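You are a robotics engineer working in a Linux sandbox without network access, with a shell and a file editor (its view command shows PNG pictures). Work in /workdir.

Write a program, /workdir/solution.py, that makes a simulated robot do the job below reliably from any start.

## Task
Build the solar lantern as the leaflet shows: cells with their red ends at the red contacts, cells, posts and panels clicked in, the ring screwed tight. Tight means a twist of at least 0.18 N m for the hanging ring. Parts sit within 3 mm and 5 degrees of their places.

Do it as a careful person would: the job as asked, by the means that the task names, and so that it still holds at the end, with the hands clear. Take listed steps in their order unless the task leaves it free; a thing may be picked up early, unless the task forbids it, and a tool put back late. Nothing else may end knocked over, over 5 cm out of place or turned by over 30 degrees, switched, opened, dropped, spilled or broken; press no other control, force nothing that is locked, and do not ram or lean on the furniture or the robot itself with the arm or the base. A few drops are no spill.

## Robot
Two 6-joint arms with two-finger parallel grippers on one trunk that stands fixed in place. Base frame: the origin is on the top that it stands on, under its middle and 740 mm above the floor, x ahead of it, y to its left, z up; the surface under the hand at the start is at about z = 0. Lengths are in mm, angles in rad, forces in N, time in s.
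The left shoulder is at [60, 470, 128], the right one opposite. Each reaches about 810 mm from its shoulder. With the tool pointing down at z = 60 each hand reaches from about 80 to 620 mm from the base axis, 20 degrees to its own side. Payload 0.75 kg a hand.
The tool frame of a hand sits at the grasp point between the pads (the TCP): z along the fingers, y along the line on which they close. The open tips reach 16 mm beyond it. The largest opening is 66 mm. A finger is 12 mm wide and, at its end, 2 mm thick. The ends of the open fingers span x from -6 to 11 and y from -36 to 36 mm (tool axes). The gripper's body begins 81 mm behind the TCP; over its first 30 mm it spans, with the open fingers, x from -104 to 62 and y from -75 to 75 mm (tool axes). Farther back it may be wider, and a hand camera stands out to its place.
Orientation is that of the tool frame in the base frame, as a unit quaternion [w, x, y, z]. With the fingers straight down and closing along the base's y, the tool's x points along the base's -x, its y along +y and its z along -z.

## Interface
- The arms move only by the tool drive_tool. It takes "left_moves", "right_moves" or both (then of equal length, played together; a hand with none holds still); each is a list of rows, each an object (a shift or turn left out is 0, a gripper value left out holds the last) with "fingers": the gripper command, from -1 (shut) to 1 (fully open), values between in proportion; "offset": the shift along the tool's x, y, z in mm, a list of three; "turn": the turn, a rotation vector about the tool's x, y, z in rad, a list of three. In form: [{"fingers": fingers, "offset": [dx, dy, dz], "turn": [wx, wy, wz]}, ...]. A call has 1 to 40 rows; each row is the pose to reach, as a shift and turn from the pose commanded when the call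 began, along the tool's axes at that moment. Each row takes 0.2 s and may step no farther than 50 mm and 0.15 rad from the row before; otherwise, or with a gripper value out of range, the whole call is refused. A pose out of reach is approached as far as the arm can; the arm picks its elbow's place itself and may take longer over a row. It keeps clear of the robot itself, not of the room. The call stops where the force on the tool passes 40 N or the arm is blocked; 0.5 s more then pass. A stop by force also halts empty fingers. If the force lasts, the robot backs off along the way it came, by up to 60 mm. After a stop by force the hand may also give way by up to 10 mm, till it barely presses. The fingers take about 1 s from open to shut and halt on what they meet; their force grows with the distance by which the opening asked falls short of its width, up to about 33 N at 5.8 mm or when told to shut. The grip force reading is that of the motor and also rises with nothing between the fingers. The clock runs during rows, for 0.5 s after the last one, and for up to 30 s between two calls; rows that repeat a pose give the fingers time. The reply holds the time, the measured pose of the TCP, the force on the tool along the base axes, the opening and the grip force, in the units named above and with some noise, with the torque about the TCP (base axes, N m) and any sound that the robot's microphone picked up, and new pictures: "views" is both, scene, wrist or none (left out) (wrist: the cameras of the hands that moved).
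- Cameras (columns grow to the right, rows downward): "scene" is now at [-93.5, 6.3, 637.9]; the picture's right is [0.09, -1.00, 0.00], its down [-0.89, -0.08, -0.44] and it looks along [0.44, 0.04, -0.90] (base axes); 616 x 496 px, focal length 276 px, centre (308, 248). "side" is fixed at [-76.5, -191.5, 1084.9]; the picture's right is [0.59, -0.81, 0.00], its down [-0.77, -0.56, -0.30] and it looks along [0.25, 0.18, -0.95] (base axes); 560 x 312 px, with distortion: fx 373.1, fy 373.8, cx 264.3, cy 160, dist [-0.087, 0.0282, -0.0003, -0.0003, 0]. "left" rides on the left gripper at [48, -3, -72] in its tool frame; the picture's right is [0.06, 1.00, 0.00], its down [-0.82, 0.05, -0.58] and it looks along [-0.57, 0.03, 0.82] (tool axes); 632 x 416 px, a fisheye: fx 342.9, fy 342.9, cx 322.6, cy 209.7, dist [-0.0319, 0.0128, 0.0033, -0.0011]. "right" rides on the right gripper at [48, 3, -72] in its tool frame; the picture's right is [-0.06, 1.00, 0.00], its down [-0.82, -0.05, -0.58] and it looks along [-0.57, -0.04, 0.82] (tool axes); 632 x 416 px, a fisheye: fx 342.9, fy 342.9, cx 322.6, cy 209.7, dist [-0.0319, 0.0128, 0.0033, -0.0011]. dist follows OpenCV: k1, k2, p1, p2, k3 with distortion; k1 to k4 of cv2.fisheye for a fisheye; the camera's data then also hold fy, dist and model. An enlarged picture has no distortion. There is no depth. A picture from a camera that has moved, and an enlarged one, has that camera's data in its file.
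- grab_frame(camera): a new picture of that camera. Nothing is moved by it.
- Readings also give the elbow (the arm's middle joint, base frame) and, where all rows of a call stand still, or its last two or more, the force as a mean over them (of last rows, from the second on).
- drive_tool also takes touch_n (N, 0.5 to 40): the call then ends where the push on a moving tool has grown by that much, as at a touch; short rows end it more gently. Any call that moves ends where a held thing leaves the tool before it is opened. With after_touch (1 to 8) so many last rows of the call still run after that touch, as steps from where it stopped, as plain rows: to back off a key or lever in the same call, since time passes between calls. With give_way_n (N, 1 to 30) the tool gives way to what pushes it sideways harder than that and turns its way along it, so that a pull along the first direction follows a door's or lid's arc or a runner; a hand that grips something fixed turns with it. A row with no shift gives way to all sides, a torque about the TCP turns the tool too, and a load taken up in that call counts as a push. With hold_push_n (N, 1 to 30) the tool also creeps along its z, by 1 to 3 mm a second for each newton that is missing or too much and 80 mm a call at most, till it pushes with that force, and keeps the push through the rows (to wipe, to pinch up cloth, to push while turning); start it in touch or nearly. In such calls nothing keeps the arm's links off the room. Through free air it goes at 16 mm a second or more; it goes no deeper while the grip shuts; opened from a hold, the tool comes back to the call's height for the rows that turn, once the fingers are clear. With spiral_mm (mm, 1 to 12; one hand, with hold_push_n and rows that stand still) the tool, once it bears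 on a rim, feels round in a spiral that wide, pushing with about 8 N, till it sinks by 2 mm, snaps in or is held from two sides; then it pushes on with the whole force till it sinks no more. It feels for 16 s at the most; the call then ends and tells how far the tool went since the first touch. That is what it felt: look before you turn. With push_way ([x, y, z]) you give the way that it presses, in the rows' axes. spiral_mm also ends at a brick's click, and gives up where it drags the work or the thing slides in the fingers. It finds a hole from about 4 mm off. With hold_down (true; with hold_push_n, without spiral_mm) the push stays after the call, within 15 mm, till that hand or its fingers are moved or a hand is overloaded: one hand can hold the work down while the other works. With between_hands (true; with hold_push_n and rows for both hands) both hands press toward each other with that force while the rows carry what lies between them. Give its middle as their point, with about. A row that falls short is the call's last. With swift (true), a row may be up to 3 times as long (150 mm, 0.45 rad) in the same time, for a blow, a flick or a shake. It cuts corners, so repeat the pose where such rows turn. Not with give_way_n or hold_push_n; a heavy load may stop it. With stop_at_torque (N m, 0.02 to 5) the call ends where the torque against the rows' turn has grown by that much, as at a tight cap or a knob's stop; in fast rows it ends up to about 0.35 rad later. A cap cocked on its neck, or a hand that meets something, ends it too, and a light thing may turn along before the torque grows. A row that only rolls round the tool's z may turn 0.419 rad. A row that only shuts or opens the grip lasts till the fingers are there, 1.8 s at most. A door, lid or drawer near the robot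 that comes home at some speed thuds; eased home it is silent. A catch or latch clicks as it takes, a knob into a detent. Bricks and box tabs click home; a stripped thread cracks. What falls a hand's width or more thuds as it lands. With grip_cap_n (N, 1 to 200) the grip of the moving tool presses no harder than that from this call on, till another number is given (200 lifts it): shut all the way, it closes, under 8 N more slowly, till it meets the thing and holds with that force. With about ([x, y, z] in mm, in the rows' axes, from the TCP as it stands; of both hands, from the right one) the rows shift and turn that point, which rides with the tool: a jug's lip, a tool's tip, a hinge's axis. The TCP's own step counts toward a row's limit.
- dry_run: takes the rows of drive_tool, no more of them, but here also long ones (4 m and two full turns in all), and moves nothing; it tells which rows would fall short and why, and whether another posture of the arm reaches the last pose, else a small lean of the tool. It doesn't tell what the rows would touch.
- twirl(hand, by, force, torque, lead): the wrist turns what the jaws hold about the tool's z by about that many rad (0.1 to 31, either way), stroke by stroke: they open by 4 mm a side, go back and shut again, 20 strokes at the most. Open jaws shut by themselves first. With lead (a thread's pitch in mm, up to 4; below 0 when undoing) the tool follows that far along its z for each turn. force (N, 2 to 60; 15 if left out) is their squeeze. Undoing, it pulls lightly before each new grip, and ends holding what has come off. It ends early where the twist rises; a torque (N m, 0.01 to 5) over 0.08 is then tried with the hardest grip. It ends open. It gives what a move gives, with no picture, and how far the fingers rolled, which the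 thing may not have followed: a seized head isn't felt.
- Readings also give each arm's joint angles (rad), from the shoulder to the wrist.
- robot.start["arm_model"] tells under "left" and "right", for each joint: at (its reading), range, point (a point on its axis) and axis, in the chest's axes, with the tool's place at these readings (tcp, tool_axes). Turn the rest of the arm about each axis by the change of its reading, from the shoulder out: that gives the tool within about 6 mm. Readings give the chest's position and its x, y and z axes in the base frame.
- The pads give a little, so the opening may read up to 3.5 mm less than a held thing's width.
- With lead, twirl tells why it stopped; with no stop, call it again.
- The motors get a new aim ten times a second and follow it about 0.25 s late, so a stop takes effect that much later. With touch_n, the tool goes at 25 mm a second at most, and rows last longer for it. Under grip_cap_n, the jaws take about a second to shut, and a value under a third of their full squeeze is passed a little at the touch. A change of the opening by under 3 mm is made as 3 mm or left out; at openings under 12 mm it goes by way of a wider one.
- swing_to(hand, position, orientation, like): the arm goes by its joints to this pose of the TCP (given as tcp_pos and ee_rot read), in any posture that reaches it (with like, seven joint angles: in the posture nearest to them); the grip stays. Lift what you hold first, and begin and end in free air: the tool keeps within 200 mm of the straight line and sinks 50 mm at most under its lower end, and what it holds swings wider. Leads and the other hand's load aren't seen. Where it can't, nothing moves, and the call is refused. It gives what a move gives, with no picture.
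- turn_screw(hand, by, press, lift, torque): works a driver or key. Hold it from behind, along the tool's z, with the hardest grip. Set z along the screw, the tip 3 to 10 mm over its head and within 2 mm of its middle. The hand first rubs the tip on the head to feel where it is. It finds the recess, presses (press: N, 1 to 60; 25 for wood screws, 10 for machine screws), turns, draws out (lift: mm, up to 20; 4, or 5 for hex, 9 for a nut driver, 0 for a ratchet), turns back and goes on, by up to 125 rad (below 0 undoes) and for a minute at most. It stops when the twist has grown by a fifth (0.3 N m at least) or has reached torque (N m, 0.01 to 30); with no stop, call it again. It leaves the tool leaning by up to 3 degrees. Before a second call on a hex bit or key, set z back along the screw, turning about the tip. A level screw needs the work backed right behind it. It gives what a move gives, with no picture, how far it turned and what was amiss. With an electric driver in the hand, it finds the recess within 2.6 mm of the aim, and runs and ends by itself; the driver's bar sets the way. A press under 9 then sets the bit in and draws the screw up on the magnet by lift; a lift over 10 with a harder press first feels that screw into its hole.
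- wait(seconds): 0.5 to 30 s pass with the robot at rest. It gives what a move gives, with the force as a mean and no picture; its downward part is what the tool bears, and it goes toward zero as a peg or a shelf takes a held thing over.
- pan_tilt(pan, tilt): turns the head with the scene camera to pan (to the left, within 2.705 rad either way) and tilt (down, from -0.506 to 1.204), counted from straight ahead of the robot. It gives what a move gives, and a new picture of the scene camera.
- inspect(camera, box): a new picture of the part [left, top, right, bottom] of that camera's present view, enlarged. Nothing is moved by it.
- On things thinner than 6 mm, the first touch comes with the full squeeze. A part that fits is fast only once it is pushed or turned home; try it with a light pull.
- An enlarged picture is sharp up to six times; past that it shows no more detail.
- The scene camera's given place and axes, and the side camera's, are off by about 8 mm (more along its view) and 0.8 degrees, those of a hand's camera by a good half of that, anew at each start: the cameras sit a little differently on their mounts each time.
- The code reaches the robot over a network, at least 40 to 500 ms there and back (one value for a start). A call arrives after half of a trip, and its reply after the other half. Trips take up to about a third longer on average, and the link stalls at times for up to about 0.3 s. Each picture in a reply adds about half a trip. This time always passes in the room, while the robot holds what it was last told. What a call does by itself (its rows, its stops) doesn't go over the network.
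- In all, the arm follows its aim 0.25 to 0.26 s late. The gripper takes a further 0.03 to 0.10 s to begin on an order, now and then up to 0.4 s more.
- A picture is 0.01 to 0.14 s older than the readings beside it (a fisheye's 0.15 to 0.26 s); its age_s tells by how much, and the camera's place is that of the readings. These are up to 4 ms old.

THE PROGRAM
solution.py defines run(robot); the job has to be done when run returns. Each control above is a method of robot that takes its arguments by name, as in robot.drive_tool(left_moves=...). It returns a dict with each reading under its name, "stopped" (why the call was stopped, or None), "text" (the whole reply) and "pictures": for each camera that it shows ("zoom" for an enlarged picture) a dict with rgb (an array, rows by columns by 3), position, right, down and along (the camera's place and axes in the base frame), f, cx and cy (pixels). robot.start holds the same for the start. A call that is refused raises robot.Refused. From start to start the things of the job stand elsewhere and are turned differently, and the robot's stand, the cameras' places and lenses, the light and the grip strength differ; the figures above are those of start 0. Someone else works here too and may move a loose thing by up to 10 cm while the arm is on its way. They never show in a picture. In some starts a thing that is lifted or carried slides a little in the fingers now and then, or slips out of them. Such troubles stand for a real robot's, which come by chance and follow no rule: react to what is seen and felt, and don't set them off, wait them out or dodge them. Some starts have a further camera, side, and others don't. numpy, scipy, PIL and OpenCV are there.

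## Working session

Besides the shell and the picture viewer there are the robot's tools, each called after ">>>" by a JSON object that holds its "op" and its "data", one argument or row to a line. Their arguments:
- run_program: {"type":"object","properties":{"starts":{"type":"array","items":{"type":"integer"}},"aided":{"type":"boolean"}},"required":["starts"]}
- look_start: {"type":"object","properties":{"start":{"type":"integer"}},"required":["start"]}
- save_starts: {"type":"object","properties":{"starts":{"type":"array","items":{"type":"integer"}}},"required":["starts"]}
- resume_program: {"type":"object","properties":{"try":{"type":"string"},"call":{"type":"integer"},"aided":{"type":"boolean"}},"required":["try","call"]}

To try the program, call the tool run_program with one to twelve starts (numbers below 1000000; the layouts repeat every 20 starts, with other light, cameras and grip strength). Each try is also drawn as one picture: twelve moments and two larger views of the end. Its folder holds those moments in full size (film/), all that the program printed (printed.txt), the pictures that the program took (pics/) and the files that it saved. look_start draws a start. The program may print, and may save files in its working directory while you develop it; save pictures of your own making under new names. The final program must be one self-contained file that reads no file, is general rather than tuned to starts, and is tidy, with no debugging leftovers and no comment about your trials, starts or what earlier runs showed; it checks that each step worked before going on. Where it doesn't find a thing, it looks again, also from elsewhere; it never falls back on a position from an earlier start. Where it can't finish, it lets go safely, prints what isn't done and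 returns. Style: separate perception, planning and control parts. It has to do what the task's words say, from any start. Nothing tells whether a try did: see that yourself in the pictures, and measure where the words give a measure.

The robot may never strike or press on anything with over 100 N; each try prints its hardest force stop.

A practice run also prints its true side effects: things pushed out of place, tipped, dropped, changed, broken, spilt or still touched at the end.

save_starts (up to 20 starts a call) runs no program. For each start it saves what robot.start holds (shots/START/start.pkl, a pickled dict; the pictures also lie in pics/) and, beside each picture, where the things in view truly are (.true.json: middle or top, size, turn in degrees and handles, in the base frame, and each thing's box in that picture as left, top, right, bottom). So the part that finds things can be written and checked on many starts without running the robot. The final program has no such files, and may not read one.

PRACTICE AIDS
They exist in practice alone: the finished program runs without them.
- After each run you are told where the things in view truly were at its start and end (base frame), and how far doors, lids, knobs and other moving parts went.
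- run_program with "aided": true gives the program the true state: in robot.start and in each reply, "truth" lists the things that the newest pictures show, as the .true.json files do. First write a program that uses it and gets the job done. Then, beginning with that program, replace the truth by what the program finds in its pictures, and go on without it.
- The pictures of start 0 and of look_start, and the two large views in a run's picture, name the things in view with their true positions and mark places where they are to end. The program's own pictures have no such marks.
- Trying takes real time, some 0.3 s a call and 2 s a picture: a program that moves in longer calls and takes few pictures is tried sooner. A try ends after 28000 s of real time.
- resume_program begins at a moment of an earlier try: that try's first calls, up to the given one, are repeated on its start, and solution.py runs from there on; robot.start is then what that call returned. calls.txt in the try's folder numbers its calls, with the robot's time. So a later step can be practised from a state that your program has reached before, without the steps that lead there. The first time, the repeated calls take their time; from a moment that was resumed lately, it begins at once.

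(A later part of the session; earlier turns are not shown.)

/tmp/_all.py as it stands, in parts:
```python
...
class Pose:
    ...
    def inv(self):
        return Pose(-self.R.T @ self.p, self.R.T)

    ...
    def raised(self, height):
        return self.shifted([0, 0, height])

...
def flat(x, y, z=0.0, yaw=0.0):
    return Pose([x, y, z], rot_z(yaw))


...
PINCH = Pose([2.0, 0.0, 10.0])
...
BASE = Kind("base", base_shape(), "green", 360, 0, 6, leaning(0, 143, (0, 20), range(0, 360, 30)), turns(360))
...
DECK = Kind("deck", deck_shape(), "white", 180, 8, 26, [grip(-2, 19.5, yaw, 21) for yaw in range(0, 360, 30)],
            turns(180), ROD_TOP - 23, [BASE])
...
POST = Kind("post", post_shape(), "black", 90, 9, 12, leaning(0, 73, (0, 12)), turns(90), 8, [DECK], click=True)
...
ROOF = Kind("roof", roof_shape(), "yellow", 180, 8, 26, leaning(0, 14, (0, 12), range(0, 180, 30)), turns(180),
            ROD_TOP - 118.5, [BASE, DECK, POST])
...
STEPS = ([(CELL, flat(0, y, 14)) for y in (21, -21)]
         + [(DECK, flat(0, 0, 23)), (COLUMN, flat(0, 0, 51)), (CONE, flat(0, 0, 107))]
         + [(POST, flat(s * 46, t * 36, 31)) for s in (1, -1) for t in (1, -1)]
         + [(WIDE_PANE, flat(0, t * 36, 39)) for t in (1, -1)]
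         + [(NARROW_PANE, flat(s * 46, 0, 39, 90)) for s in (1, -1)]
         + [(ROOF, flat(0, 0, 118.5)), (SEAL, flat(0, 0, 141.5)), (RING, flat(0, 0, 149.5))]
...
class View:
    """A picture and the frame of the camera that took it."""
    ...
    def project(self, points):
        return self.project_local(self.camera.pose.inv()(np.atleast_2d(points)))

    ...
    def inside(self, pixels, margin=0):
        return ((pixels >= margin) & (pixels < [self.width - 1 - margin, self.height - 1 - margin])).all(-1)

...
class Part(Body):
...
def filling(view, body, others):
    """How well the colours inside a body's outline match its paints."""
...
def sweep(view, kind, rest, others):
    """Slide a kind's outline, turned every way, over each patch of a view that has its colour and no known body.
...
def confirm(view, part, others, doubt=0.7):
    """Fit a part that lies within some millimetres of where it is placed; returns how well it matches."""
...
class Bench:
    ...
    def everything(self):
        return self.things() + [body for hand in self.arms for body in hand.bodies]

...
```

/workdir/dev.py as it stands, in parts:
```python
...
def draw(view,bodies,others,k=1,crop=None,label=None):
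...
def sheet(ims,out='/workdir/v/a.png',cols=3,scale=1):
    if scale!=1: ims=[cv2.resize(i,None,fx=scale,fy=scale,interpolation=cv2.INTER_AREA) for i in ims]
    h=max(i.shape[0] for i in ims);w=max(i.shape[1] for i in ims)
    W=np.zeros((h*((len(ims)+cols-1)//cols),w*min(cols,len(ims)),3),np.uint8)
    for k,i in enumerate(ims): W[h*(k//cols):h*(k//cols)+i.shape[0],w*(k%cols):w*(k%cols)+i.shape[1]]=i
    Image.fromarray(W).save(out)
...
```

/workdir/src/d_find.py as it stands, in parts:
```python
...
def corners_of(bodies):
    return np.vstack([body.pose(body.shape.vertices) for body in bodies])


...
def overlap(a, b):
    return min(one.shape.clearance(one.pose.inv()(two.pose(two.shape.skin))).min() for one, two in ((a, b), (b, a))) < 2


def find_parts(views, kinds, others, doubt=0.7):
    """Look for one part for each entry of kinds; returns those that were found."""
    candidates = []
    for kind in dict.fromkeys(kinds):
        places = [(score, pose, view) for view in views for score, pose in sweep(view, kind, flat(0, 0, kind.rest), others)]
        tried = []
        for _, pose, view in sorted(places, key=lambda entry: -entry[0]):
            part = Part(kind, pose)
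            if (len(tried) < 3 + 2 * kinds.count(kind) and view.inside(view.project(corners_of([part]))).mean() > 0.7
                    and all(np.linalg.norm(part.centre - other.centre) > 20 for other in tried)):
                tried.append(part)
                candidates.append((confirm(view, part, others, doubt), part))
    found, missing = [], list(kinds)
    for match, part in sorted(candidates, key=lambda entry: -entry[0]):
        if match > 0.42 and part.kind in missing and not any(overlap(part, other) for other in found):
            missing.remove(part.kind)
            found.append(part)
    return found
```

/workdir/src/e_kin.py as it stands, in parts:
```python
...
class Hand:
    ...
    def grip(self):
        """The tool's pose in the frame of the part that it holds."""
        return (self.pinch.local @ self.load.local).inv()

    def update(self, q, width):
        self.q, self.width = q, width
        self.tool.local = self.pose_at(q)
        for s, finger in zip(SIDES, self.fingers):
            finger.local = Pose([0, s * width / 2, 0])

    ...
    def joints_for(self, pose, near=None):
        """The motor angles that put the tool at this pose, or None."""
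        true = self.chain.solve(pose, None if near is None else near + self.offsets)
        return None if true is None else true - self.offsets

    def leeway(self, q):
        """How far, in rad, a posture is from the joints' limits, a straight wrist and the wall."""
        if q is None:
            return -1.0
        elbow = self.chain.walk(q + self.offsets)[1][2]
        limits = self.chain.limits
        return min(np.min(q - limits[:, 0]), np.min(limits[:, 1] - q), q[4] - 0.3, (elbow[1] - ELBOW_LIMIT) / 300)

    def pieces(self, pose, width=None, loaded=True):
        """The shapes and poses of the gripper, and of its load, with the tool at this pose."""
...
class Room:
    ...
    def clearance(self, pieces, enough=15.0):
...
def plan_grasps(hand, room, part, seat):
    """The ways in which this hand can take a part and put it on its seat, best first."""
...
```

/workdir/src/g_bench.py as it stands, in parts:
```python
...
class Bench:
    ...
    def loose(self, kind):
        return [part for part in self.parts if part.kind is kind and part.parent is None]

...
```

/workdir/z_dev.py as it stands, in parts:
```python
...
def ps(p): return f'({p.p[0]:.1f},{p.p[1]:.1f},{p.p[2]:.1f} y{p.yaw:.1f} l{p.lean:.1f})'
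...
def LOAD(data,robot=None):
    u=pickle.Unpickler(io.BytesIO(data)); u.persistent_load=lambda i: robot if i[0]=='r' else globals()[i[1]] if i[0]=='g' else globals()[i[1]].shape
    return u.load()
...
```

```bash
cd /workdir && cat z_dev.py x_job.py build.py dev.py ov.py t_plan.py t_find.py; ls runs runs/011_start3 ds
```

```text
import pickle,io,os,time,base64,zlib,traceback,types
from PIL import Image
np.set_printoptions(precision=2,suppress=True,linewidth=220)
class DEV: quiet=0; calls=0; n=0; depth=0; link=None; truth=None; snaps=True; t0=time.time(); keep=False
def LOG(*a):
    t=DEV.link.reply.get('clock',0) if DEV.link else 0
    with open('log.txt','a') as f: print(f'[{DEV.calls} {t:.0f}s]'+' '*DEV.depth,*a,file=f)
def tw(t): return ' '.join(f'{x:.1f}' for x in t[:3])+' |'+' '.join(f'{x:.1f}' for x in np.degrees(t[3:6]))
def ps(p): return f'({p.p[0]:.1f},{p.p[1]:.1f},{p.p[2]:.1f} y{p.yaw:.1f} l{p.lean:.1f})'
def nm(b):
    if hasattr(b,'kind'): return b.kind.name
    for h in (DEV.link.hands if DEV.link else []):
        if b is h.tool: return h.side+'.tool'
        if b is h.camera: return h.side+'.cam'
        if b in h.fingers: return 'finger'
    return 'scene' if b.shape is None else 'body'
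def SNAP(view,bodies,others,label=''):
    DEV.n+=1
    if not DEV.snaps: return DEV.n
    os.makedirs('o',exist_ok=True)
    im=np.clip(view.rgb,0,255).astype(np.uint8).copy()
    for b in bodies:
        o=Outline(view,b,others,5)
        if not len(o): continue
        o.search(3); w=o.match(1.4)[1]
        for p,x in zip(o.pixels,w): cv2.circle(im,(int(p[0]*16),int(p[1]*16)),14,(0,0,255) if x>.5 else (255,0,255),-1,cv2.LINE_AA,4)
    cv2.putText(im,f'{DEV.n} c{DEV.calls} {label}',(4,18),0,.6,(255,128,0),2)
    Image.fromarray(im).save(f'o/{DEV.n:04d}.jpg',quality=88); return DEV.n
def report(fit,sights,what):
    ns=[SNAP(v,bs,fit.others,what) for v,bs in sights[-2:]]
    bodies=list(dict.fromkeys(b for _,bs in sights for b in bs))
    sup=', '.join(f'{nm(b)} {fit.support(b)[0]:.2f}/{fit.support(b)[1]:.0f}' for b in bodies)
    LOG(what,ns,sup,';','; '.join(f'{nm(n)} {tw(d)}' for n,d in zip(fit.nodes,fit.drift().reshape(-1,6))))
def hush(fn,after=None):
    def w(*a,**k):
        DEV.quiet+=1
        try: r=fn(*a,**k)
        finally: DEV.quiet-=1
        if after and not DEV.quiet: after(r,*a,**k)
        return r
    return w
Fit.refine=hush(Fit.refine,lambda r,s,sights,*a,**k:report(s,sights,'refine'))
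Fit.acquire=hush(Fit.acquire,lambda r,s,v,bs,*a,**k:report(s,[(v,bs)],'acquire'))
find_parts=hush(find_parts,lambda r,vs,kinds,others,*a,**k:LOG('found',len(r),'of',len(kinds),[SNAP(v,r,others+r,'find') for v in vs],'; '.join(nm(p)+ps(p.pose) for p in r)))
_call=Link.call
def call(self,name,**k):
    DEV.link=self; r=_call(self,name,**k); DEV.calls+=1
    if r.get('truth'): DEV.truth=r['truth']
    extra=[l for l in r['text'].split('\n') if l and not l.startswith(('left_','right_','chest','head','clock','taken')) and 'joints allow' not in l and 'cy of its own' not in l]
    if r.get('stopped') or extra: LOG('CALL',name,r.get('stopped'),extra)
    return r
Link.call=call
def fmt(x):
    if isinstance(x,Pose): return ps(x)
    if isinstance(x,Body): return nm(x)
    if isinstance(x,Hand): return x.side
    if isinstance(x,Kind): return x.name
    if isinstance(x,(float,np.floating)): return f'{x:.2f}'
    if isinstance(x,(list,tuple)): return '['+','.join(fmt(y) for y in x[:6])+']'
    if isinstance(x,(np.ndarray,int,str,bool,np.bool_)) or x is None: return str(x)
    return type(x).__name__
def trace(cls,name,after=None):
    fn=getattr(cls,name)
    def w(self,*a,**k):
        LOG('>',name,*map(fmt,a),*[f'{x}={fmt(y)}' for x,y in k.items()]); DEV.depth+=1
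        try: r=fn(self,*a,**k)
        except Setback as e: LOG('!',name,e); raise
        finally: DEV.depth-=1
        x=after(self,r,*a,**k) if after else None
        if r is not None or x: LOG('<',name,fmt(r),x or '')
        return r
    setattr(cls,name,w)
def _persist(o):
    if isinstance(o,type) and globals().get(o.__name__) is o and o.__module__==Pose.__module__: return ('g',o.__name__)
    if isinstance(o,Kind): return ('g',next(n for n,v in globals().items() if v is o))
    if isinstance(o,Shape):
        for n,v in globals().items():
            if isinstance(v,Kind) and v.shape is o: return ('s',n)
    if DEV.link and o is DEV.link.robot: return ('r',)
def SAVE(name,obj):
    with open(name,'wb') as f:
        p=pickle.Pickler(f); p.persistent_id=_persist; p.dump(obj)
def LOAD(data,robot=None):
    u=pickle.Unpickler(io.BytesIO(data)); u.persistent_load=lambda i: robot if i[0]=='r' else globals()[i[1]] if i[0]=='g' else globals()[i[1]].shape
    return u.load()
def _slim(self):
    d=dict(vars(self)); d.update(gradients={},halved=None,smooth=None,rgb=np.clip(self.rgb if DEV.keep else self.rgb[:4,:4],0,255).astype(np.uint8)); return d
def _fat(self,d):
    vars(self).update(d); self.rgb=self.rgb.astype(np.float32); self.smooth=cv2.GaussianBlur(self.rgb,(0,0),0.7)
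View.__getstate__=_slim; View.__setstate__=_fat
Link.__getstate__=lambda s: dict(vars(s),reply={k:v for k,v in s.reply.items() if k!='pictures'})
def TRUTH(parts):
    T=DEV.truth or []; T=T['things'] if isinstance(T,dict) else T; out=[]
    for p in parts:
        c=[x for x in T if p.kind.name.split()[-1].lower() in x['name'].lower()]
        if c:
            x=min(c,key=lambda x:np.linalg.norm(p.centre-x['centre'])); out.append(f"{nm(p)} {p.centre-x['centre']} y{wrap(p.pose.yaw-x['yaw'],p.kind.period or 1):.1f}")
    LOG('truth:','; '.join(out))
def _st(s):
    h=s.hand; r=s.link.reply; x=f"F{np.array(r[h.side+'_force'])} w{h.width:.1f}"
    return x+(f' load{ps(DEV.bench.base.pose.inv()@h.load.pose)}' if h.load and DEV.bench.base and DEV.bench.base is not h.load and abs(h.load.pose.p[1])<140 else '')
def _miss(s,goal): return 'miss '+str(s.hand.tool.pose.p-goal.p)+str(np.degrees(rotvec(s.hand.tool.pose.R@goal.R.T)))+' '+_st(s)
trace(Arm,'travel',lambda s,r,room,goal:_miss(s,goal))
trace(Arm,'slide',lambda s,r,goal,*a,**k:_miss(s,goal))
trace(Arm,'trim',lambda s,r,goal,point:f'point miss {s.hand.tool.pose(point)-goal(point)}')
for n in('press','relax','jaws'): trace(Arm,n,lambda s,r,*a,**k:_st(s))
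for n in vars(Builder):
    if not n.startswith('_'): trace(Builder,n)
_solve=Calibration.solve
def solve(s):
    r=_solve(s); DEV.cal=r; return r
Calibration.solve=solve
STATE=None; STOP=18
def run(robot):
    if STATE: 
        job,DEV.calls=LOAD(zlib.decompress(base64.b85decode(STATE)),robot); DEV.bench=job.bench; DEV.link=job.bench.link
    else:
        DEV.bench=Bench(robot); job=Builder(DEV.bench); job.bench.prepare(); LOG('cal',DEV.cal); TRUTH(job.bench.parts)
    try:
        while job.done<STOP:
            LOG('=== STEP',job.done,'call',DEV.calls,'real',round(time.time()-DEV.t0)); SAVE(f'state{job.done}.pkl',(job,DEV.calls))
            job.install(*STEPS[job.done]); job.done+=1; TRUTH(job.bench.lantern()[-1:])
        SAVE(f'state{job.done}.pkl',(job,DEV.calls))
    except Setback as e: print('step',job.done,e)
    LOG('end call',DEV.calls,'real',round(time.time()-DEV.t0))
import glob,sys,base64,zlib,re,pickletools
src=''.join(open(f).read() for f in sorted(glob.glob('/workdir/src/[a-y]_*.py')))
for extra in sys.argv[1:]:
    if '=' in extra: src+='\n'+extra+'\n'
    elif ':' in extra:
        run,step=extra.split(':'); d=glob.glob(f'/workdir/runs/{run}*')[0]
        src+='\nSTATE='+repr(base64.b85encode(zlib.compress(open(f'{d}/state{step}.pkl','rb').read())))+'\n'
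        print(d,[l for l in open(d+'/log.txt') if f'=== STEP {step} ' in l or 'end call' in l])
    else: src+='\n\n'+open('/workdir/'+extra).read()
open('/workdir/solution.py','w').write(src)
compile(src,'solution.py','exec'); print(len(src.splitlines()),'lines')
import sys; sys.path.insert(0,"/workdir")
import glob,pickle,json,time,sys,os
_src=''.join(open(f).read() for f in sorted(glob.glob('/workdir/src/[a-y]_*.py')))
open('/tmp/_all.py','w').write(_src)
exec(compile(_src,'/tmp/_all.py','exec'))
from PIL import Image
np.set_printoptions(precision=2,suppress=True,linewidth=200)
def campose(c):
    u,_,v=np.linalg.svd(np.array([c['right'],c['down'],c['along']]).T); return Pose(c['position'],u@v)
def draw(view,bodies,others,k=1,crop=None,label=None):
    im=cv2.resize(np.clip(view.rgb,0,255).astype(np.uint8),None,fx=k,fy=k,interpolation=cv2.INTER_CUBIC)
    for b in bodies:
        o=Outline(view,b,others,4)
        if not len(o): continue
        o.search(3); w=o.match(1.2)[1]
        for p,x in zip((o.pixels+.5)*k-.5,w): cv2.circle(im,(int(p[0]*16),int(p[1]*16)),12,(0,0,255) if x>.5 else (255,0,255),-1,cv2.LINE_AA,4)
    if crop: im=np.ascontiguousarray(im[int(crop[1]*k):int(crop[3]*k),int(crop[0]*k):int(crop[2]*k)])
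    if label: cv2.putText(im,label,(4,16),0,.55,(255,128,0),2)
    return im
def sheet(ims,out='/workdir/v/a.png',cols=3,scale=1):
    if scale!=1: ims=[cv2.resize(i,None,fx=scale,fy=scale,interpolation=cv2.INTER_AREA) for i in ims]
    h=max(i.shape[0] for i in ims);w=max(i.shape[1] for i in ims)
    W=np.zeros((h*((len(ims)+cols-1)//cols),w*min(cols,len(ims)),3),np.uint8)
    for k,i in enumerate(ims): W[h*(k//cols):h*(k//cols)+i.shape[0],w*(k%cols):w*(k%cols)+i.shape[1]]=i
    Image.fromarray(W).save(out)
def dimfit(items,keys,rounds=4,sig=3.0,reach=(6,4,3,3)):
    """items: list of (view, [(body,maker)], others, free dict)"""
    for rd in range(rounds):
        nodes=[];sg=[]
        for v,bs,ot,fr in items:
            for n,s in fr.items():
                if n not in nodes: nodes.append(n); sg.append(s)
        N=6*len(nodes); outs=[]
        makers={b:m for v,bs,ot,fr in items for b,m in bs}
        dV={}
        for b,m in makers.items():
            b.shape=m(); dV[b]=[]
            for k in keys:
                D[k]+=.01; dV[b].append((m().vertices-b.shape.vertices)/.01); D[k]-=.01
            dV[b]=np.array(dV[b])
        for v,bs,ot,fr in items:
            for b,m in bs:
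                o=Outline(v,b,ot,3)
                if len(o)==0: continue
                o.search(reach[min(rd,len(reach)-1)]); J=o.jacobian(nodes); Jb=o.jacobian([b])[:,:3] if b not in v.camera.chain() else 0
                dP=dV[b][:,o.ends[:,0]]*(1-o.share)+dV[b][:,o.ends[:,1]]*o.share
                outs.append((o,np.c_[J,np.einsum('knj,nj->nk',dP,Jb)],dP))
        st=np.r_[1/np.concatenate(sg)**2,np.ones(len(keys))/sig**2]; acc=np.zeros(len(st))
        for s in np.geomspace(reach[min(rd,len(reach)-1)]/2,.8,8):
            H=np.diag(st); g=-st*acc
            for o,J,dP in outs:
                m,w=o.match(s); w=w/(o.noise()**2+s*s); H+=J.T@(J*w[:,None]); g+=J.T@(m*w)
            d=np.linalg.solve(H,g); acc+=d
            for n,t in zip(nodes,d[:N].reshape(-1,6)): n.local=n.local.nudged(t)
            for k,x in zip(keys,d[N:]): D[k]+=x
            for o,J,dP in outs: o.points=o.points+np.einsum('k,knj->nj',d[N:],dP)
        for b,m in makers.items(): b.shape=m()
    sd=np.sqrt(np.diag(np.linalg.inv(H)))[N:]
    print(', '.join(f"{k}={D[k]:.2f}({s:.2f})" for k,s in zip(keys,sd)))
def rect(view,pose,xs,ys,k=6,grid=5):
    X,Y=np.meshgrid(np.arange(xs[0],xs[1],1/k),np.arange(ys[1],ys[0],-1/k))
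    uv=view.project(pose(np.c_[X.ravel(),Y.ravel(),0*X.ravel()])).reshape(*X.shape,2).astype(np.float32)
    im=cv2.remap(np.clip(view.rgb,0,255).astype(np.uint8),uv,None,cv2.INTER_CUBIC)
    for x in range(int(np.ceil(xs[0]/grid))*grid,xs[1],grid):
        for y in range(int(np.ceil(ys[0]/grid))*grid,ys[1],grid):
            cv2.circle(im,(int((x-xs[0])*k),int((ys[1]-y)*k)),1,(255,0,0) if x%(2*grid)==0 and y%(2*grid)==0 else (0,0,255),-1)
        if x%(2*grid)==0: cv2.putText(im,str(x),(int((x-xs[0])*k)-8,12),0,.4,(255,0,255),1)
    for y in range(int(np.ceil(ys[0]/grid/2))*grid*2,ys[1],grid*2): cv2.putText(im,str(y),(0,int((ys[1]-y)*k)+4),0,.4,(255,0,255),1)
    return im
exec(open('/workdir/z_dev.py').read().split('def hush')[0]); _z=open('/workdir/z_dev.py').read(); exec(_z[_z.index('def _persist'):_z.index('def TRUTH')])
def LOG(*a): print(*a)
import sys,numpy as np,cv2
from PIL import Image
run=sys.argv[1]; ns=[]; cols=3; scale=1
for a in sys.argv[2:]:
    if a.startswith('c'): cols=int(a[1:])
    elif a.startswith('s'): scale=float(a[1:])
    elif '-' in a: x,y=map(int,a.split('-')); ns+=list(range(x,y+1))
    else: ns.append(int(a))
import glob
d=glob.glob(f'/workdir/runs/{run}*')[0] if not run.startswith('/') else run
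ims=[np.array(Image.open(f'{d}/o/{n:04d}.jpg')) for n in ns]
if scale!=1: ims=[cv2.resize(i,None,fx=scale,fy=scale,interpolation=cv2.INTER_AREA) for i in ims]
h=max(i.shape[0] for i in ims);w=max(i.shape[1] for i in ims)
W=np.zeros((h*((len(ims)+cols-1)//cols),w*min(cols,len(ims)),3),np.uint8)
for k,i in enumerate(ims): W[h*(k//cols):h*(k//cols)+i.shape[0],w*(k%cols):w*(k%cols)+i.shape[1]]=i
Image.fromarray(W).save('/workdir/v/a.png')
exec(open('/workdir/dev.py').read())
NAMES={BASE:'lantern base',DECK:'lantern deck',ROOF:'lantern roof',COLUMN:'led column',CONE:'mirror cone',SEAL:'red seal',CELL:'lantern cell',POST:'corner post',WIDE_PANE:'wide frosted pane',NARROW_PANE:'narrow frosted pane',RING:'ring',PANEL:'panel'}
def world(st):
    S=pickle.load(open(f'shots/{st}/start.pkl','rb')); T=json.load(open(glob.glob(f'shots/{st}/pics/*scene.true.json')[0])); T=T['things'] if isinstance(T,dict) else T
    T=T+[dict(name='ring',centre=[75,-330,0],yaw=-90),dict(name='panel',centre=[22,-192,0],yaw=-90),dict(name='panel',centre=[22,-308,0],yaw=-90)]
    parts=[Part(k,flat(*x['centre'][:2],k.rest,x['yaw'])) for k in NAMES for x in T if x['name']==NAMES[k]]
    return [Hand(s,S) for s in('left','right')],parts
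if __name__=='__main__':
  for st in map(int,sys.argv[1:]):
    hands,parts=world(st); base=parts[0]; fix=[Body(foot_shape(),Pose(h.foot)) for h in hands]+[Body(mast_shape(),flat(22,0))]
    print('start',st,ps(base.pose),len(parts))
    for kind,seat in STEPS:
        t=time.time(); part=min([p for p in parts if p.kind is kind and p.parent is None],key=lambda p:abs(p.pose.p[1]))
        h=hands[int(part.pose.p[1]<0)]; room=Room([p for p in parts+fix if p is not part])
        G=plan_grasps(h,room,part,base.pose@seat)
        if G:
            g=G[0]; a,b=part.pose@g.take@g.grip,base.pose@seat@g.put@g.grip
            print(f'  {kind.name:12}{len(G):2} m{g.merit:.1f} grip{kind.grips.index(g.grip)} take {ps(a)} c{room.clearance(h.pieces(a,kind.width+12)):.1f} l{h.leeway(h.joints_for(a)):.2f} put {ps(b)} c{room.clearance(h.pieces(b,kind.width+4)):.1f} l{h.leeway(h.joints_for(b)):.2f} {time.time()-t:.1f}s')
        else: print('  NONE',kind.name)
        part.parent=base; part.local=seat
exec(open('/workdir/dev.py').read())
NAMES={BASE:'lantern base',DECK:'lantern deck',ROOF:'lantern roof',COLUMN:'led column',CONE:'mirror cone',SEAL:'red seal',CELL:'lantern cell',POST:'corner post',WIDE_PANE:'wide frosted pane',NARROW_PANE:'narrow frosted pane',RING:'ring',PANEL:'panel'}
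ims=[]
for st in map(int,sys.argv[1:]):
    d=pickle.load(open(f'runs/008_start{st}/tiles.pkl','rb')); T=d['truth']; T=T['things'] if isinstance(T,dict) else T
    T=T+[dict(name='ring',centre=[75,-330,0],yaw=-90),dict(name='panel',centre=[22,-192,0],yaw=-90),dict(name='panel',centre=[22,-308,0],yaw=-90)]
    cam=Body(local=camera_pose(d['whole'])); v=View(d['whole'],cam)
    g=TABLE_GREY/np.median(v.colours(v.project(np.vstack([circle(r,0) for r in(80,95,110)])+[200,0,0]))[:,0],axis=0)
    views=[View(dict(p,rgb=p['rgb']*g),cam) for p in d['tiles']]
    print('start',st,g); fixed=[Body(foot_shape(),flat(60,y)) for y in(470,-470)]+[Body(mast_shape(),flat(22,0))]
    t=time.time(); parts=find_parts(views,[BASE,DECK,ROOF],fixed,12); print([round(p.match,2) for p in parts],time.time()-t)
    tp=[Part(k,flat(*x['centre'][:2],k.rest,x['yaw'])) for k in (BASE,DECK,ROOF,CELL) for x in T if x['name']==NAMES[k]]
    f=Fit({cam:spread(8,14,1,1)},tp).acquire(views[0],tp[1:3],40); f.refine([(v,tp) for v in views],12); parts=tp[:3]
    w=View(dict(d['whole'],rgb=d['whole']['rgb']*g),cam)
    t=time.time(); L=find_parts([w],[LEAFLET],fixed+parts,4); print('leaflet',[(round(p.match,2),p.pose.p,p.pose.yaw) for p in L],time.time()-t)
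    kinds=[k for k,_ in STEPS if k not in (DECK,ROOF)]
    t=time.time(); F=find_parts(views,kinds,fixed+parts+L); out=[]
    for p in F:
        x=min([x for x in T if x['name']==NAMES[p.kind]],key=lambda x:np.hypot(*(p.pose.p[:2]-x['centre'][:2])))
        out.append(f"{p.kind.name[:6]} {p.match:.2f}:{np.hypot(*(p.pose.p[:2]-x['centre'][:2])):.0f}/{wrap(p.pose.yaw-x['yaw'],p.kind.period or 1):.0f}")
    print(len(F),'of',len(kinds),f'{time.time()-t:.0f}s',', '.join(out))
    ims+=[draw(w,F+L+fixed,F+L+fixed+parts)]
sheet(ims[:4],cols=2)
ds:
baseA.png
baseA_full.png
baseB.png
baseB_full.png
baseC.png
baseC_full.png
baseD.png
baseD_full.png
baseE.png
baseE_full.png
baseF.png
baseF_full.png
cams.pkl
cellA.png
cellA_full.png
cellB.png
cellB_full.png
colA.png
colA_full.png
colB.png
colB_full.png
coneA.png
coneA_full.png
coneB.png
coneB_full.png
deckA.png
deckA_full.png
deckB.png
deckB_full.png
g0.png
g0_full.png
g0_own.png
g1.png
g1_full.png
g1_own.png
g2.png
g2_full.png
g2_own.png
g3.png
g3_full.png
g3_own.png
g4.png
g4_full.png
g4_own.png
idx.pkl
panA.png
panA_full.png
panB.png
panB_full.png
paneA.png
paneA_full.png
paneB.png
paneB_full.png
postA.png
postA_full.png
postB.png
postB_full.png
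postC.png
postC_full.png
ringA.png
ringA_full.png
ringB.png
ringB_full.png
rodtip.png
rodtip_full.png
roofA.png
roofA_full.png
roofB.png
roofB_full.png
scene_base.png
scene_l1.png
scene_l2.png
scene_r1.png
scene_r2.png
sealA.png
sealA_full.png

runs:
002_start4
003_start4
004_start4
005_start23
005_start4
006_start23
006_start4
007_start4
008_start11
008_start13
008_start16
008_start2
008_start3
008_start5
009_start2
009_start3
010_start25
010_start31
011_start3

runs/011_start3:
calls.txt
film
film.png
log.txt
o
pics
printed.txt
solution.py
state0.pkl
```

View /workdir/runs/011_start3/film.png

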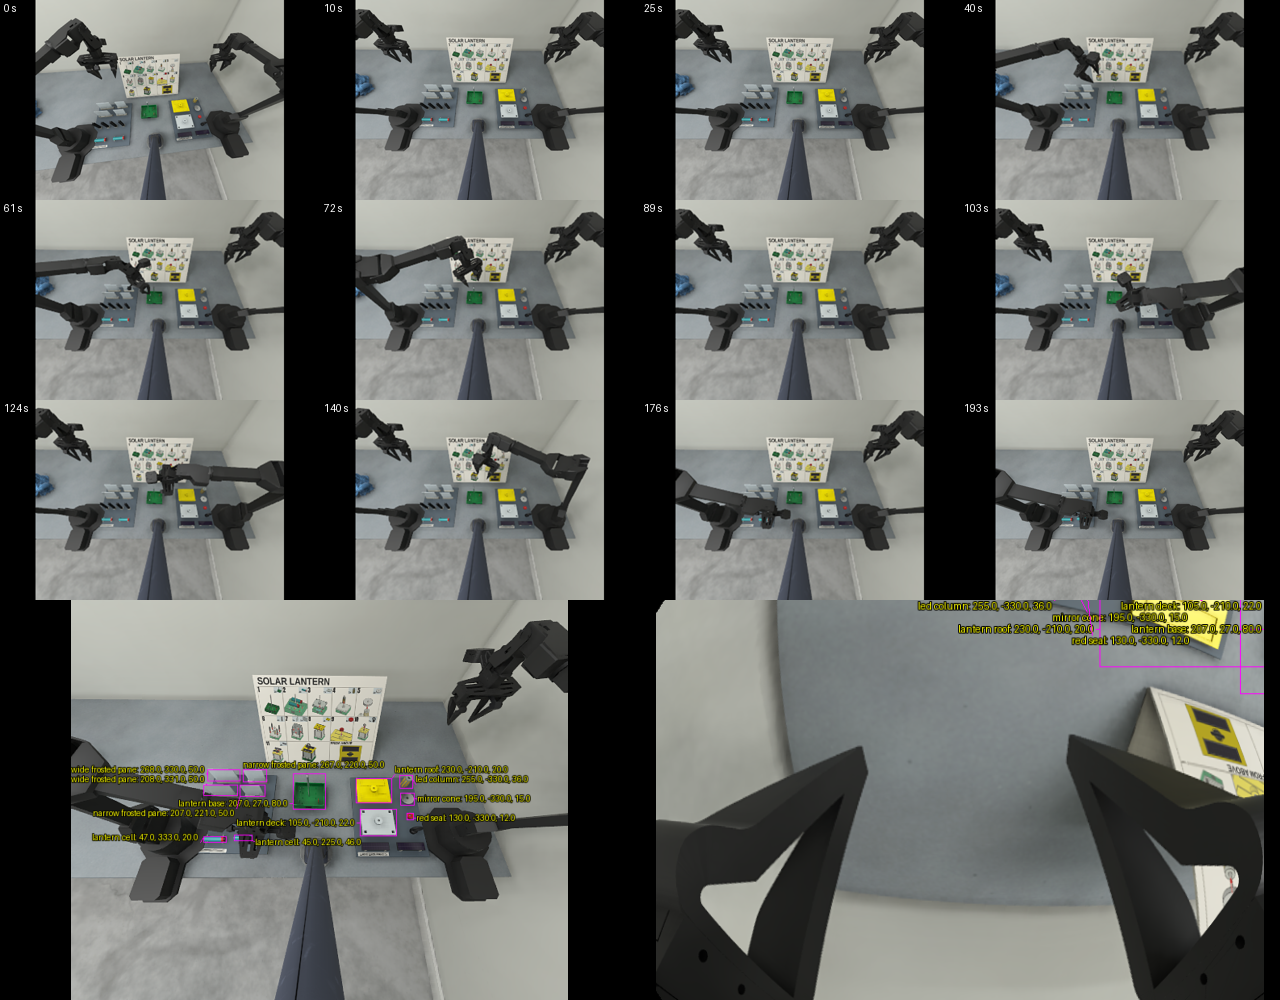

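```bash
cd /workdir && cat runs/011_start3/log.txt | cut -c1-260 | tail -60; ls runs/011_start3/pics | tail -20; ls v
```

```text
[69 118s] > travel Room (158.0,-36.9,175.3 y53.8 l135.0)
[71 129s] < travel None miss [-0.84  1.39  0.68][ 0.41 -0.1   0.08] F[ 1.1  6.  -0.5] w66.1
[73 130s] refine [40] base 0.70/1386 ; base -0.4 -0.2 0.3 |0.4 0.5 0.0
[73 130s] refine [41] base 0.70/1390 ; base -0.0 0.0 -0.0 |0.0 -0.0 0.0
[73 130s] > travel Room (202.2,25.6,206.5 y3.9 l165.0)
[74 135s] < travel None miss [0.78 0.91 0.24][-0.01 -0.06 -0.14] F[-1.1 -4.9 -1.7] w66.1
[76 136s] refine [42] base 0.75/1389 ; base -0.2 -0.2 -0.0 |0.3 0.2 -0.0
[76 136s] refine [43] base 0.75/1393 ; base -0.0 0.0 0.0 |0.0 0.0 0.0
[76 136s] > travel Room (277.3,-28.2,178.1 y-36.1 l160.0)
[77 140s] < travel None miss [-0.5   0.03  1.09][-0.11 -0.08  0.23] F[ 7.  10.   2.9] w66.1
[79 141s] refine [44] base 0.83/1255 ; base 0.1 0.2 -0.1 |0.1 -0.1 -0.0
[79 141s] refine [45] base 0.82/1246 ; base 0.0 0.0 0.0 |0.0 -0.0 -0.0
[79 141s] > travel Room (191.3,-86.9,160.3 y-96.1 l150.0)
[80 146s] < travel None miss [1.07 0.81 0.09][0.33 0.03 0.09] F[3.7 6.1 0. ] w66.1
[82 147s] refine [46] base 0.81/1043 ; base -0.1 0.7 0.4 |0.0 -0.2 -0.0
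[82 147s] refine [47] base 0.81/1041 ; base 0.0 0.0 0.0 |0.0 -0.0 -0.0
[82 147s] > travel Room (100.4,-216.7,184.6 y-68.3 l170.0)
[83 151s] < travel None miss [-0.88  0.34 -1.4 ][0.03 0.21 0.18] F[ 0.7  0.7 -4.8] w66.1
[85 152s] refine [48] deck 0.97/478 ; deck 0.2 0.8 -1.2 |0.3 -0.4 -0.1
[85 152s] refine [49] deck 0.97/478 ; deck 0.0 0.0 0.0 |0.0 -0.0 -0.0
[85 152s] > travel Room (223.3,-218.1,184.5 y-92.3 l170.0)
[86 155s] < travel None miss [ 1.08 -1.86  0.84][-0.02 -0.01  0.35] F[-3.8 -4.3 -2.5] w66.1
[88 157s] refine [50] roof 0.88/387 ; roof -0.2 0.8 -0.4 |0.1 -0.1 -0.0
[88 157s] refine [51] roof 0.87/385 ; roof 0.0 0.0 -0.0 |0.0 0.0 -0.0
[88 157s] > travel Room (340.0,-423.2,240.0 y-170.5 l180.0)
[89 161s] < travel None miss [-0.24  1.21  0.2 ][ 0.15 -0.08 -0.12] F[ 0.2  0.1 -3.2] w66.1
[92 161s] found 15 of 16 [52, 53, 54] solar panel(15.9,-191.9,16.1 y-90.4 l0.8); narrow pane(265.9,220.2,8.0 y-90.6 l2.8); narrow pane(204.5,221.2,7.8 y-90.5 l1.9); wide pane(206.4,331.4,7.8 y-90.3 l2.1); wide pane(267.7,330.7,7.9 y-90.6 l2.6); solar panel(15.
[92 161s] cal [0.73 0.55 1.12 0.86 0.51 0.5  0.78 0.71 0.65 0.76 0.87 0.88 0.45 0.64 0.55 0.9  0.67 0.42 0.92 1.34 0.55]
[92 161s] truth: deck [-6.18 -0.44  0.02] y-0.3; roof [-5.8  -1.32  2.27] y-0.3; base [-4.58 -1.47  0.  ] y-0.3; narrow pane [-3.06 -0.18 -0.53] y0.4; narrow pane [-3.58 -0.63 -0.68] y0.5; wide pane [-2.7  -0.62 -0.73] y0.7; wide pane [-2.12  0.29 -0.69] y0.4;
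[92 161s] === STEP 0 call 92 real 103
[92 161s] > install cell (0.0,21.0,14.0 y0.0 l0.0)
[92 161s]  > take cell Grasp
[92 161s]   > travel Room (40.4,187.6,74.0 y88.6 l159.2)
[93 176s]   < travel None miss [-0.31  0.3   0.69][ 0.23 -0.11  0.11] F[ 0.5 -0.9  2.7] w66.1
[93 176s]   > jaws 66.00
[94 176s]   < jaws 66.10 F[ 0.7 -0.7  3.5] w66.1
[96 178s]   refine [55] cell 0.85/232 ; cell -0.1 -0.5 -0.1 |0.0 0.1 0.3
[96 178s]   > jaws 30
[97 179s]   < jaws 30.00 F[ 1.1 -1.6  2.3] w30.0
[97 179s]   > slide (40.1,196.5,50.5 y88.9 l159.2)
[98 181s]   < slide None miss [-0.61  0.37  0.2 ][0.08 0.09 0.  ] F[ 0.1 -0.9  2.6] w30.0
[98 181s]   > slide (40.2,203.6,31.8 y88.9 l159.2)
[99 183s]   < slide None miss [-0.96  0.01  0.41][-0.08  0.25 -0.08] F[ 0.2 -0.7  2.2] w30.0
[99 183s]   > slide (40.2,203.6,31.8 y88.9 l159.2)
[100 184s]   < slide None miss [ 0.35  0.53 -1.29][ 0.17 -0.18 -0.07] F[0.3 0.5 2.6] w30.0
[100 184s]   > slide (40.2,203.6,31.8 y88.9 l159.2)
[101 185s]   < slide None miss [0.53 0.61 0.81][ 0.09  0.1  -0.19] F[-0.5  0.3 -4.2] w30.0
[101 185s]   > trim (40.2,203.6,31.8 y88.9 l159.2) [ 2.  0. 16.]
[104 189s]   < trim None point miss [0.24 1.29 3.09]
[104 189s]   > jaws 0
[105 190s]   < jaws 16.70 F[0.1 1.4 0.5] w16.7
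[105 190s]   > slide (40.7,204.7,60.1 y89.0 l158.8)
[106 192s]   < slide None miss [-0.47 -0.57  0.39][-0.09  0.14 -0.12] F[-0.5  0.9 -4.7] w16.7
[108 193s]   refine [56] cell 0.90/242 ; scene -0.3 0.1 4.3 |0.7 1.1 -0.6
[108 193s]  > insert left (0.0,21.0,14.0 y0.0 l0.0)
[108 193s]   > travel Room (223.3,5.4,53.6 y87.0 l158.1)
[108 193s]    ! travel there is no free route
[108 193s]   ! insert there is no free route
[108 193s]  ! install there is no free route
[108 193s] end call 108 real 117
094_zoom.json
094_zoom.png
098_zoom.json
098_zoom.png
101_zoom.json
101_zoom.png
105_zoom.json
105_zoom.png
108_zoom.json
108_zoom.png
111_zoom.json
111_zoom.png
112_zoom.json
112_zoom.png
113_zoom.json
113_zoom.png
118_zoom.json
118_zoom.png
131_zoom.json
131_zoom.png
a.png
all0.png
all1.png
b.png
```

```bash
cd /workdir && cat > t_f2.py <<'EOF'
exec(open('/workdir/dev.py').read())
class Builder: pass
_s=open('/tmp/_all.py').read()
job,calls=LOAD(open('runs/011_start3/state0.pkl','rb').read())
b=job.bench
def pic(n):
    d=json.load(open(f'runs/011_start3/pics/{n}_zoom.json')); d['rgb']=np.array(Image.open(f'runs/011_start3/pics/{n}_zoom.png').convert('RGB'))*b.scene.gain; return View(d,b.scene.body)
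v=pic(113); print(v.width,v.height,v.f)
others=[x for x in b.everything() if not hasattr(x,'kind') or x.kind in (BASE,DECK,ROOF)]
pl=sorted(sweep(v,POST,flat(0,0,9),others),key=lambda e:-e[0])
for s,p in pl[:25]: print(f'{s:.2f}',ps(p))
F=[]
for s,p in pl:
    P=Part(POST,p)
    if all(np.linalg.norm(P.centre-o.centre)>20 for o in F) and len(F)<8:
        F.append(P); m=confirm(v,P,others); print(ps(p),'->',ps(P.pose),round(m,2),round(filling(v,P,others),2))
sheet([draw(v,F,others+F)],cols=1)
EOF
python3 t_f2.py
```

```text
616 496 828.1
0.59 (123.0,351.6,9.0 y0.0 l0.0)
0.57 (121.3,298.4,9.0 y0.0 l0.0)
0.55 (122.8,251.6,9.0 y-22.5 l0.0)
0.53 (121.2,249.9,9.0 y0.0 l0.0)
0.52 (122.7,247.2,9.0 y-45.0 l0.0)
0.49 (123.0,350.1,9.0 y22.5 l0.0)
0.47 (113.1,194.3,9.0 y-22.5 l0.0)
0.47 (122.9,303.1,9.0 y22.5 l0.0)
0.47 (121.0,201.2,9.0 y0.0 l0.0)
0.46 (124.5,302.0,9.0 y-22.5 l0.0)
0.46 (122.8,253.1,9.0 y22.5 l0.0)
0.46 (119.5,199.5,9.0 y-22.5 l0.0)
0.46 (118.1,291.9,9.0 y-22.5 l0.0)
0.46 (123.0,350.1,9.0 y-22.5 l0.0)
0.46 (124.6,350.5,9.0 y-45.0 l0.0)
0.44 (116.4,244.7,9.0 y-22.5 l0.0)
0.42 (124.5,297.6,9.0 y-45.0 l0.0)
0.40 (124.5,302.0,9.0 y-45.0 l0.0)
0.39 (121.0,201.2,9.0 y22.5 l0.0)
0.38 (122.6,202.9,9.0 y-45.0 l0.0)
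0.37 (111.8,283.4,9.0 y-45.0 l0.0)
0.35 (129.4,363.4,9.0 y0.0 l0.0)
0.33 (129.4,363.4,9.0 y22.5 l0.0)
0.33 (110.0,195.3,9.0 y22.5 l0.0)
0.32 (131.0,363.8,9.0 y-22.5 l0.0)
(123.0,351.6,9.0 y0.0 l0.0) -> (124.6,352.5,8.9 y-1.2 l2.4) 0.62 0.48
(121.3,298.4,9.0 y0.0 l0.0) -> (123.7,301.9,9.0 y-0.7 l1.9) 0.63 0.45
(122.8,251.6,9.0 y-22.5 l0.0) -> (122.5,251.8,8.9 y-0.0 l1.5) 0.62 0.47
(113.1,194.3,9.0 y-22.5 l0.0) -> (121.7,201.6,8.9 y-2.5 l1.2) 0.62 0.44
(111.8,283.4,9.0 y-45.0 l0.0) -> (115.1,287.4,9.2 y-39.3 l0.4) 0.33 0.35
(97.8,269.1,9.0 y0.0 l0.0) -> (101.7,273.0,9.0 y-23.0 l0.1) 0.14 0.13
(24.5,168.9,9.0 y22.5 l0.0) -> (17.2,163.4,9.0 y17.7 l0.2) 0.01 0.02
(99.1,183.7,9.0 y-45.0 l0.0) -> (103.7,185.0,9.0 y-51.7 l1.1) 0.15 0.15
```

View /workdir/v/a.png

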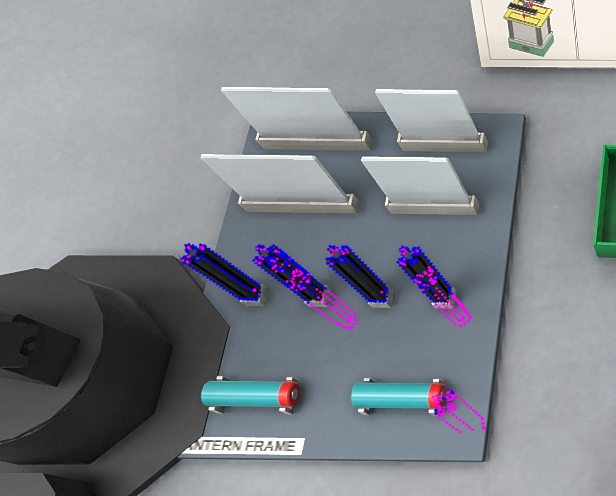

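```bash
cd /workdir && python3 - <<'EOF'
import re
s=open('src/d_find.py').read()
i=s.index('def find_parts')
s=s[:i]+'''def find_parts(views, kinds, others, doubt=0.7):
    """Look for one part for each entry of kinds; returns those that were found."""
    found, missing = [], list(kinds)
    for _ in range(2):
        candidates, known = [], others + found
        for kind in dict.fromkeys(missing):
            places = [(score, pose, view) for view in views for score, pose in sweep(view, kind, flat(0, 0, kind.rest), known)]
            tried = []
            for _, pose, view in sorted(places, key=lambda entry: -entry[0]):
                part = Part(kind, pose)
                if (len(tried) < 4 + 2 * missing.count(kind) and view.inside(view.project(corners_of([part]))).mean() > 0.7
                        and all(np.linalg.norm(part.centre - other.centre) > (20 if match > 0.55 else 4) for match, other in tried)):
                    tried.append((confirm(view, part, known, doubt), part))
            candidates += tried
        for match, part in sorted(candidates, key=lambda entry: -entry[0]):
            if match > 0.42 and part.kind in missing and not any(overlap(part, other) for other in found):
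                missing.remove(part.kind)
                found.append(part)
    return found
'''
open('src/d_find.py','w').write(s)
EOF
cat > t_route.py <<'EOF'
exec(open('/workdir/dev.py').read())
job,calls=LOAD(open('runs/011_start3/state0.pkl','rb').read())
b=job.bench; h=b.link.hands[0]; kind,seat=STEPS[0]
part=min(b.loose(kind),key=lambda p:abs(p.pose.p[1]))
G=plan_grasps(h,b.room(h,[part]),part,b.base.pose@seat); g=G[0]; print(len(G))
part.local=part.local@g.take
q=h.joints_for((part.pose@g.grip).raised(25)); h.update(q,16.7); print(q)
h.load=part; part.parent,part.local=h.pinch,PINCH.inv()@g.grip.inv()
room=b.room(h); goal=(b.base.pose@seat@g.put).raised(24)@h.grip
q2=h.joints_for(goal); print(q2,h.leeway(q2))
for P in (h.tool.pose,goal):
  for dz in range(0,200,15):
    p=P.raised(dz); print(dz,round(h.leeway(h.joints_for(p)),2),[round(room.clearance([x]),1) for x in h.pieces(p)])
EOF
python3 t_route.py
```

```text
2
[1.63 0.11 2.08 0.   1.29 0.01]
[ 1.29  0.87  0.84 -0.15  1.79 -0.36] 0.3544075315199424
0 0.9 [15.0, 15.0, 15.0, 15.0, 15.0]
15 0.85 [15.0, 15.0, 15.0, 15.0, 15.0]
30 0.8 [15.0, 15.0, 15.0, 15.0, 15.0]
45 0.75 [15.0, 15.0, 15.0, 15.0, 15.0]
60 0.7 [15.0, 15.0, 15.0, 15.0, 15.0]
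75 0.65 [15.0, 15.0, 15.0, 15.0, 15.0]
90 0.6 [15.0, 15.0, 15.0, 15.0, 15.0]
105 0.55 [15.0, 15.0, 15.0, 15.0, 15.0]
120 0.51 [15.0, 15.0, 15.0, 15.0, 15.0]
135 0.46 [15.0, 15.0, 15.0, 15.0, 15.0]
150 0.41 [15.0, 15.0, 15.0, 15.0, 15.0]
165 0.36 [15.0, 15.0, 15.0, 15.0, 15.0]
180 0.31 [15.0, 15.0, 15.0, 15.0, 15.0]
195 0.26 [15.0, 15.0, 15.0, 15.0, 15.0]
0 0.35 [15.0, np.float64(4.5), np.float64(2.9), np.float64(12.2), np.float64(9.2)]
15 0.36 [15.0, np.float64(4.9), np.float64(2.9), 15.0, np.float64(9.2)]
30 0.32 [15.0, np.float64(11.4), np.float64(3.1), 15.0, np.float64(9.2)]
45 0.27 [15.0, 15.0, np.float64(3.2), 15.0, np.float64(9.2)]
60 0.22 [15.0, 15.0, np.float64(4.2), 15.0, np.float64(9.2)]
75 0.17 [15.0, 15.0, np.float64(5.3), 15.0, np.float64(9.2)]
90 0.1 [15.0, 15.0, np.float64(5.3), 15.0, np.float64(9.3)]
105 0.02 [15.0, 15.0, np.float64(5.5), 15.0, np.float64(9.3)]
120 -1.0 [15.0, 15.0, np.float64(6.5), 15.0, np.float64(9.3)]
135 -1.0 [15.0, 15.0, np.float64(13.6), 15.0, np.float64(14.1)]
150 -1.0 [15.0, 15.0, 15.0, 15.0, 15.0]
165 -1.0 [15.0, 15.0, 15.0, 15.0, 15.0]
180 -1.0 [15.0, 15.0, 15.0, 15.0, 15.0]
195 -1.0 [15.0, 15.0, 15.0, 15.0, 15.0]
```

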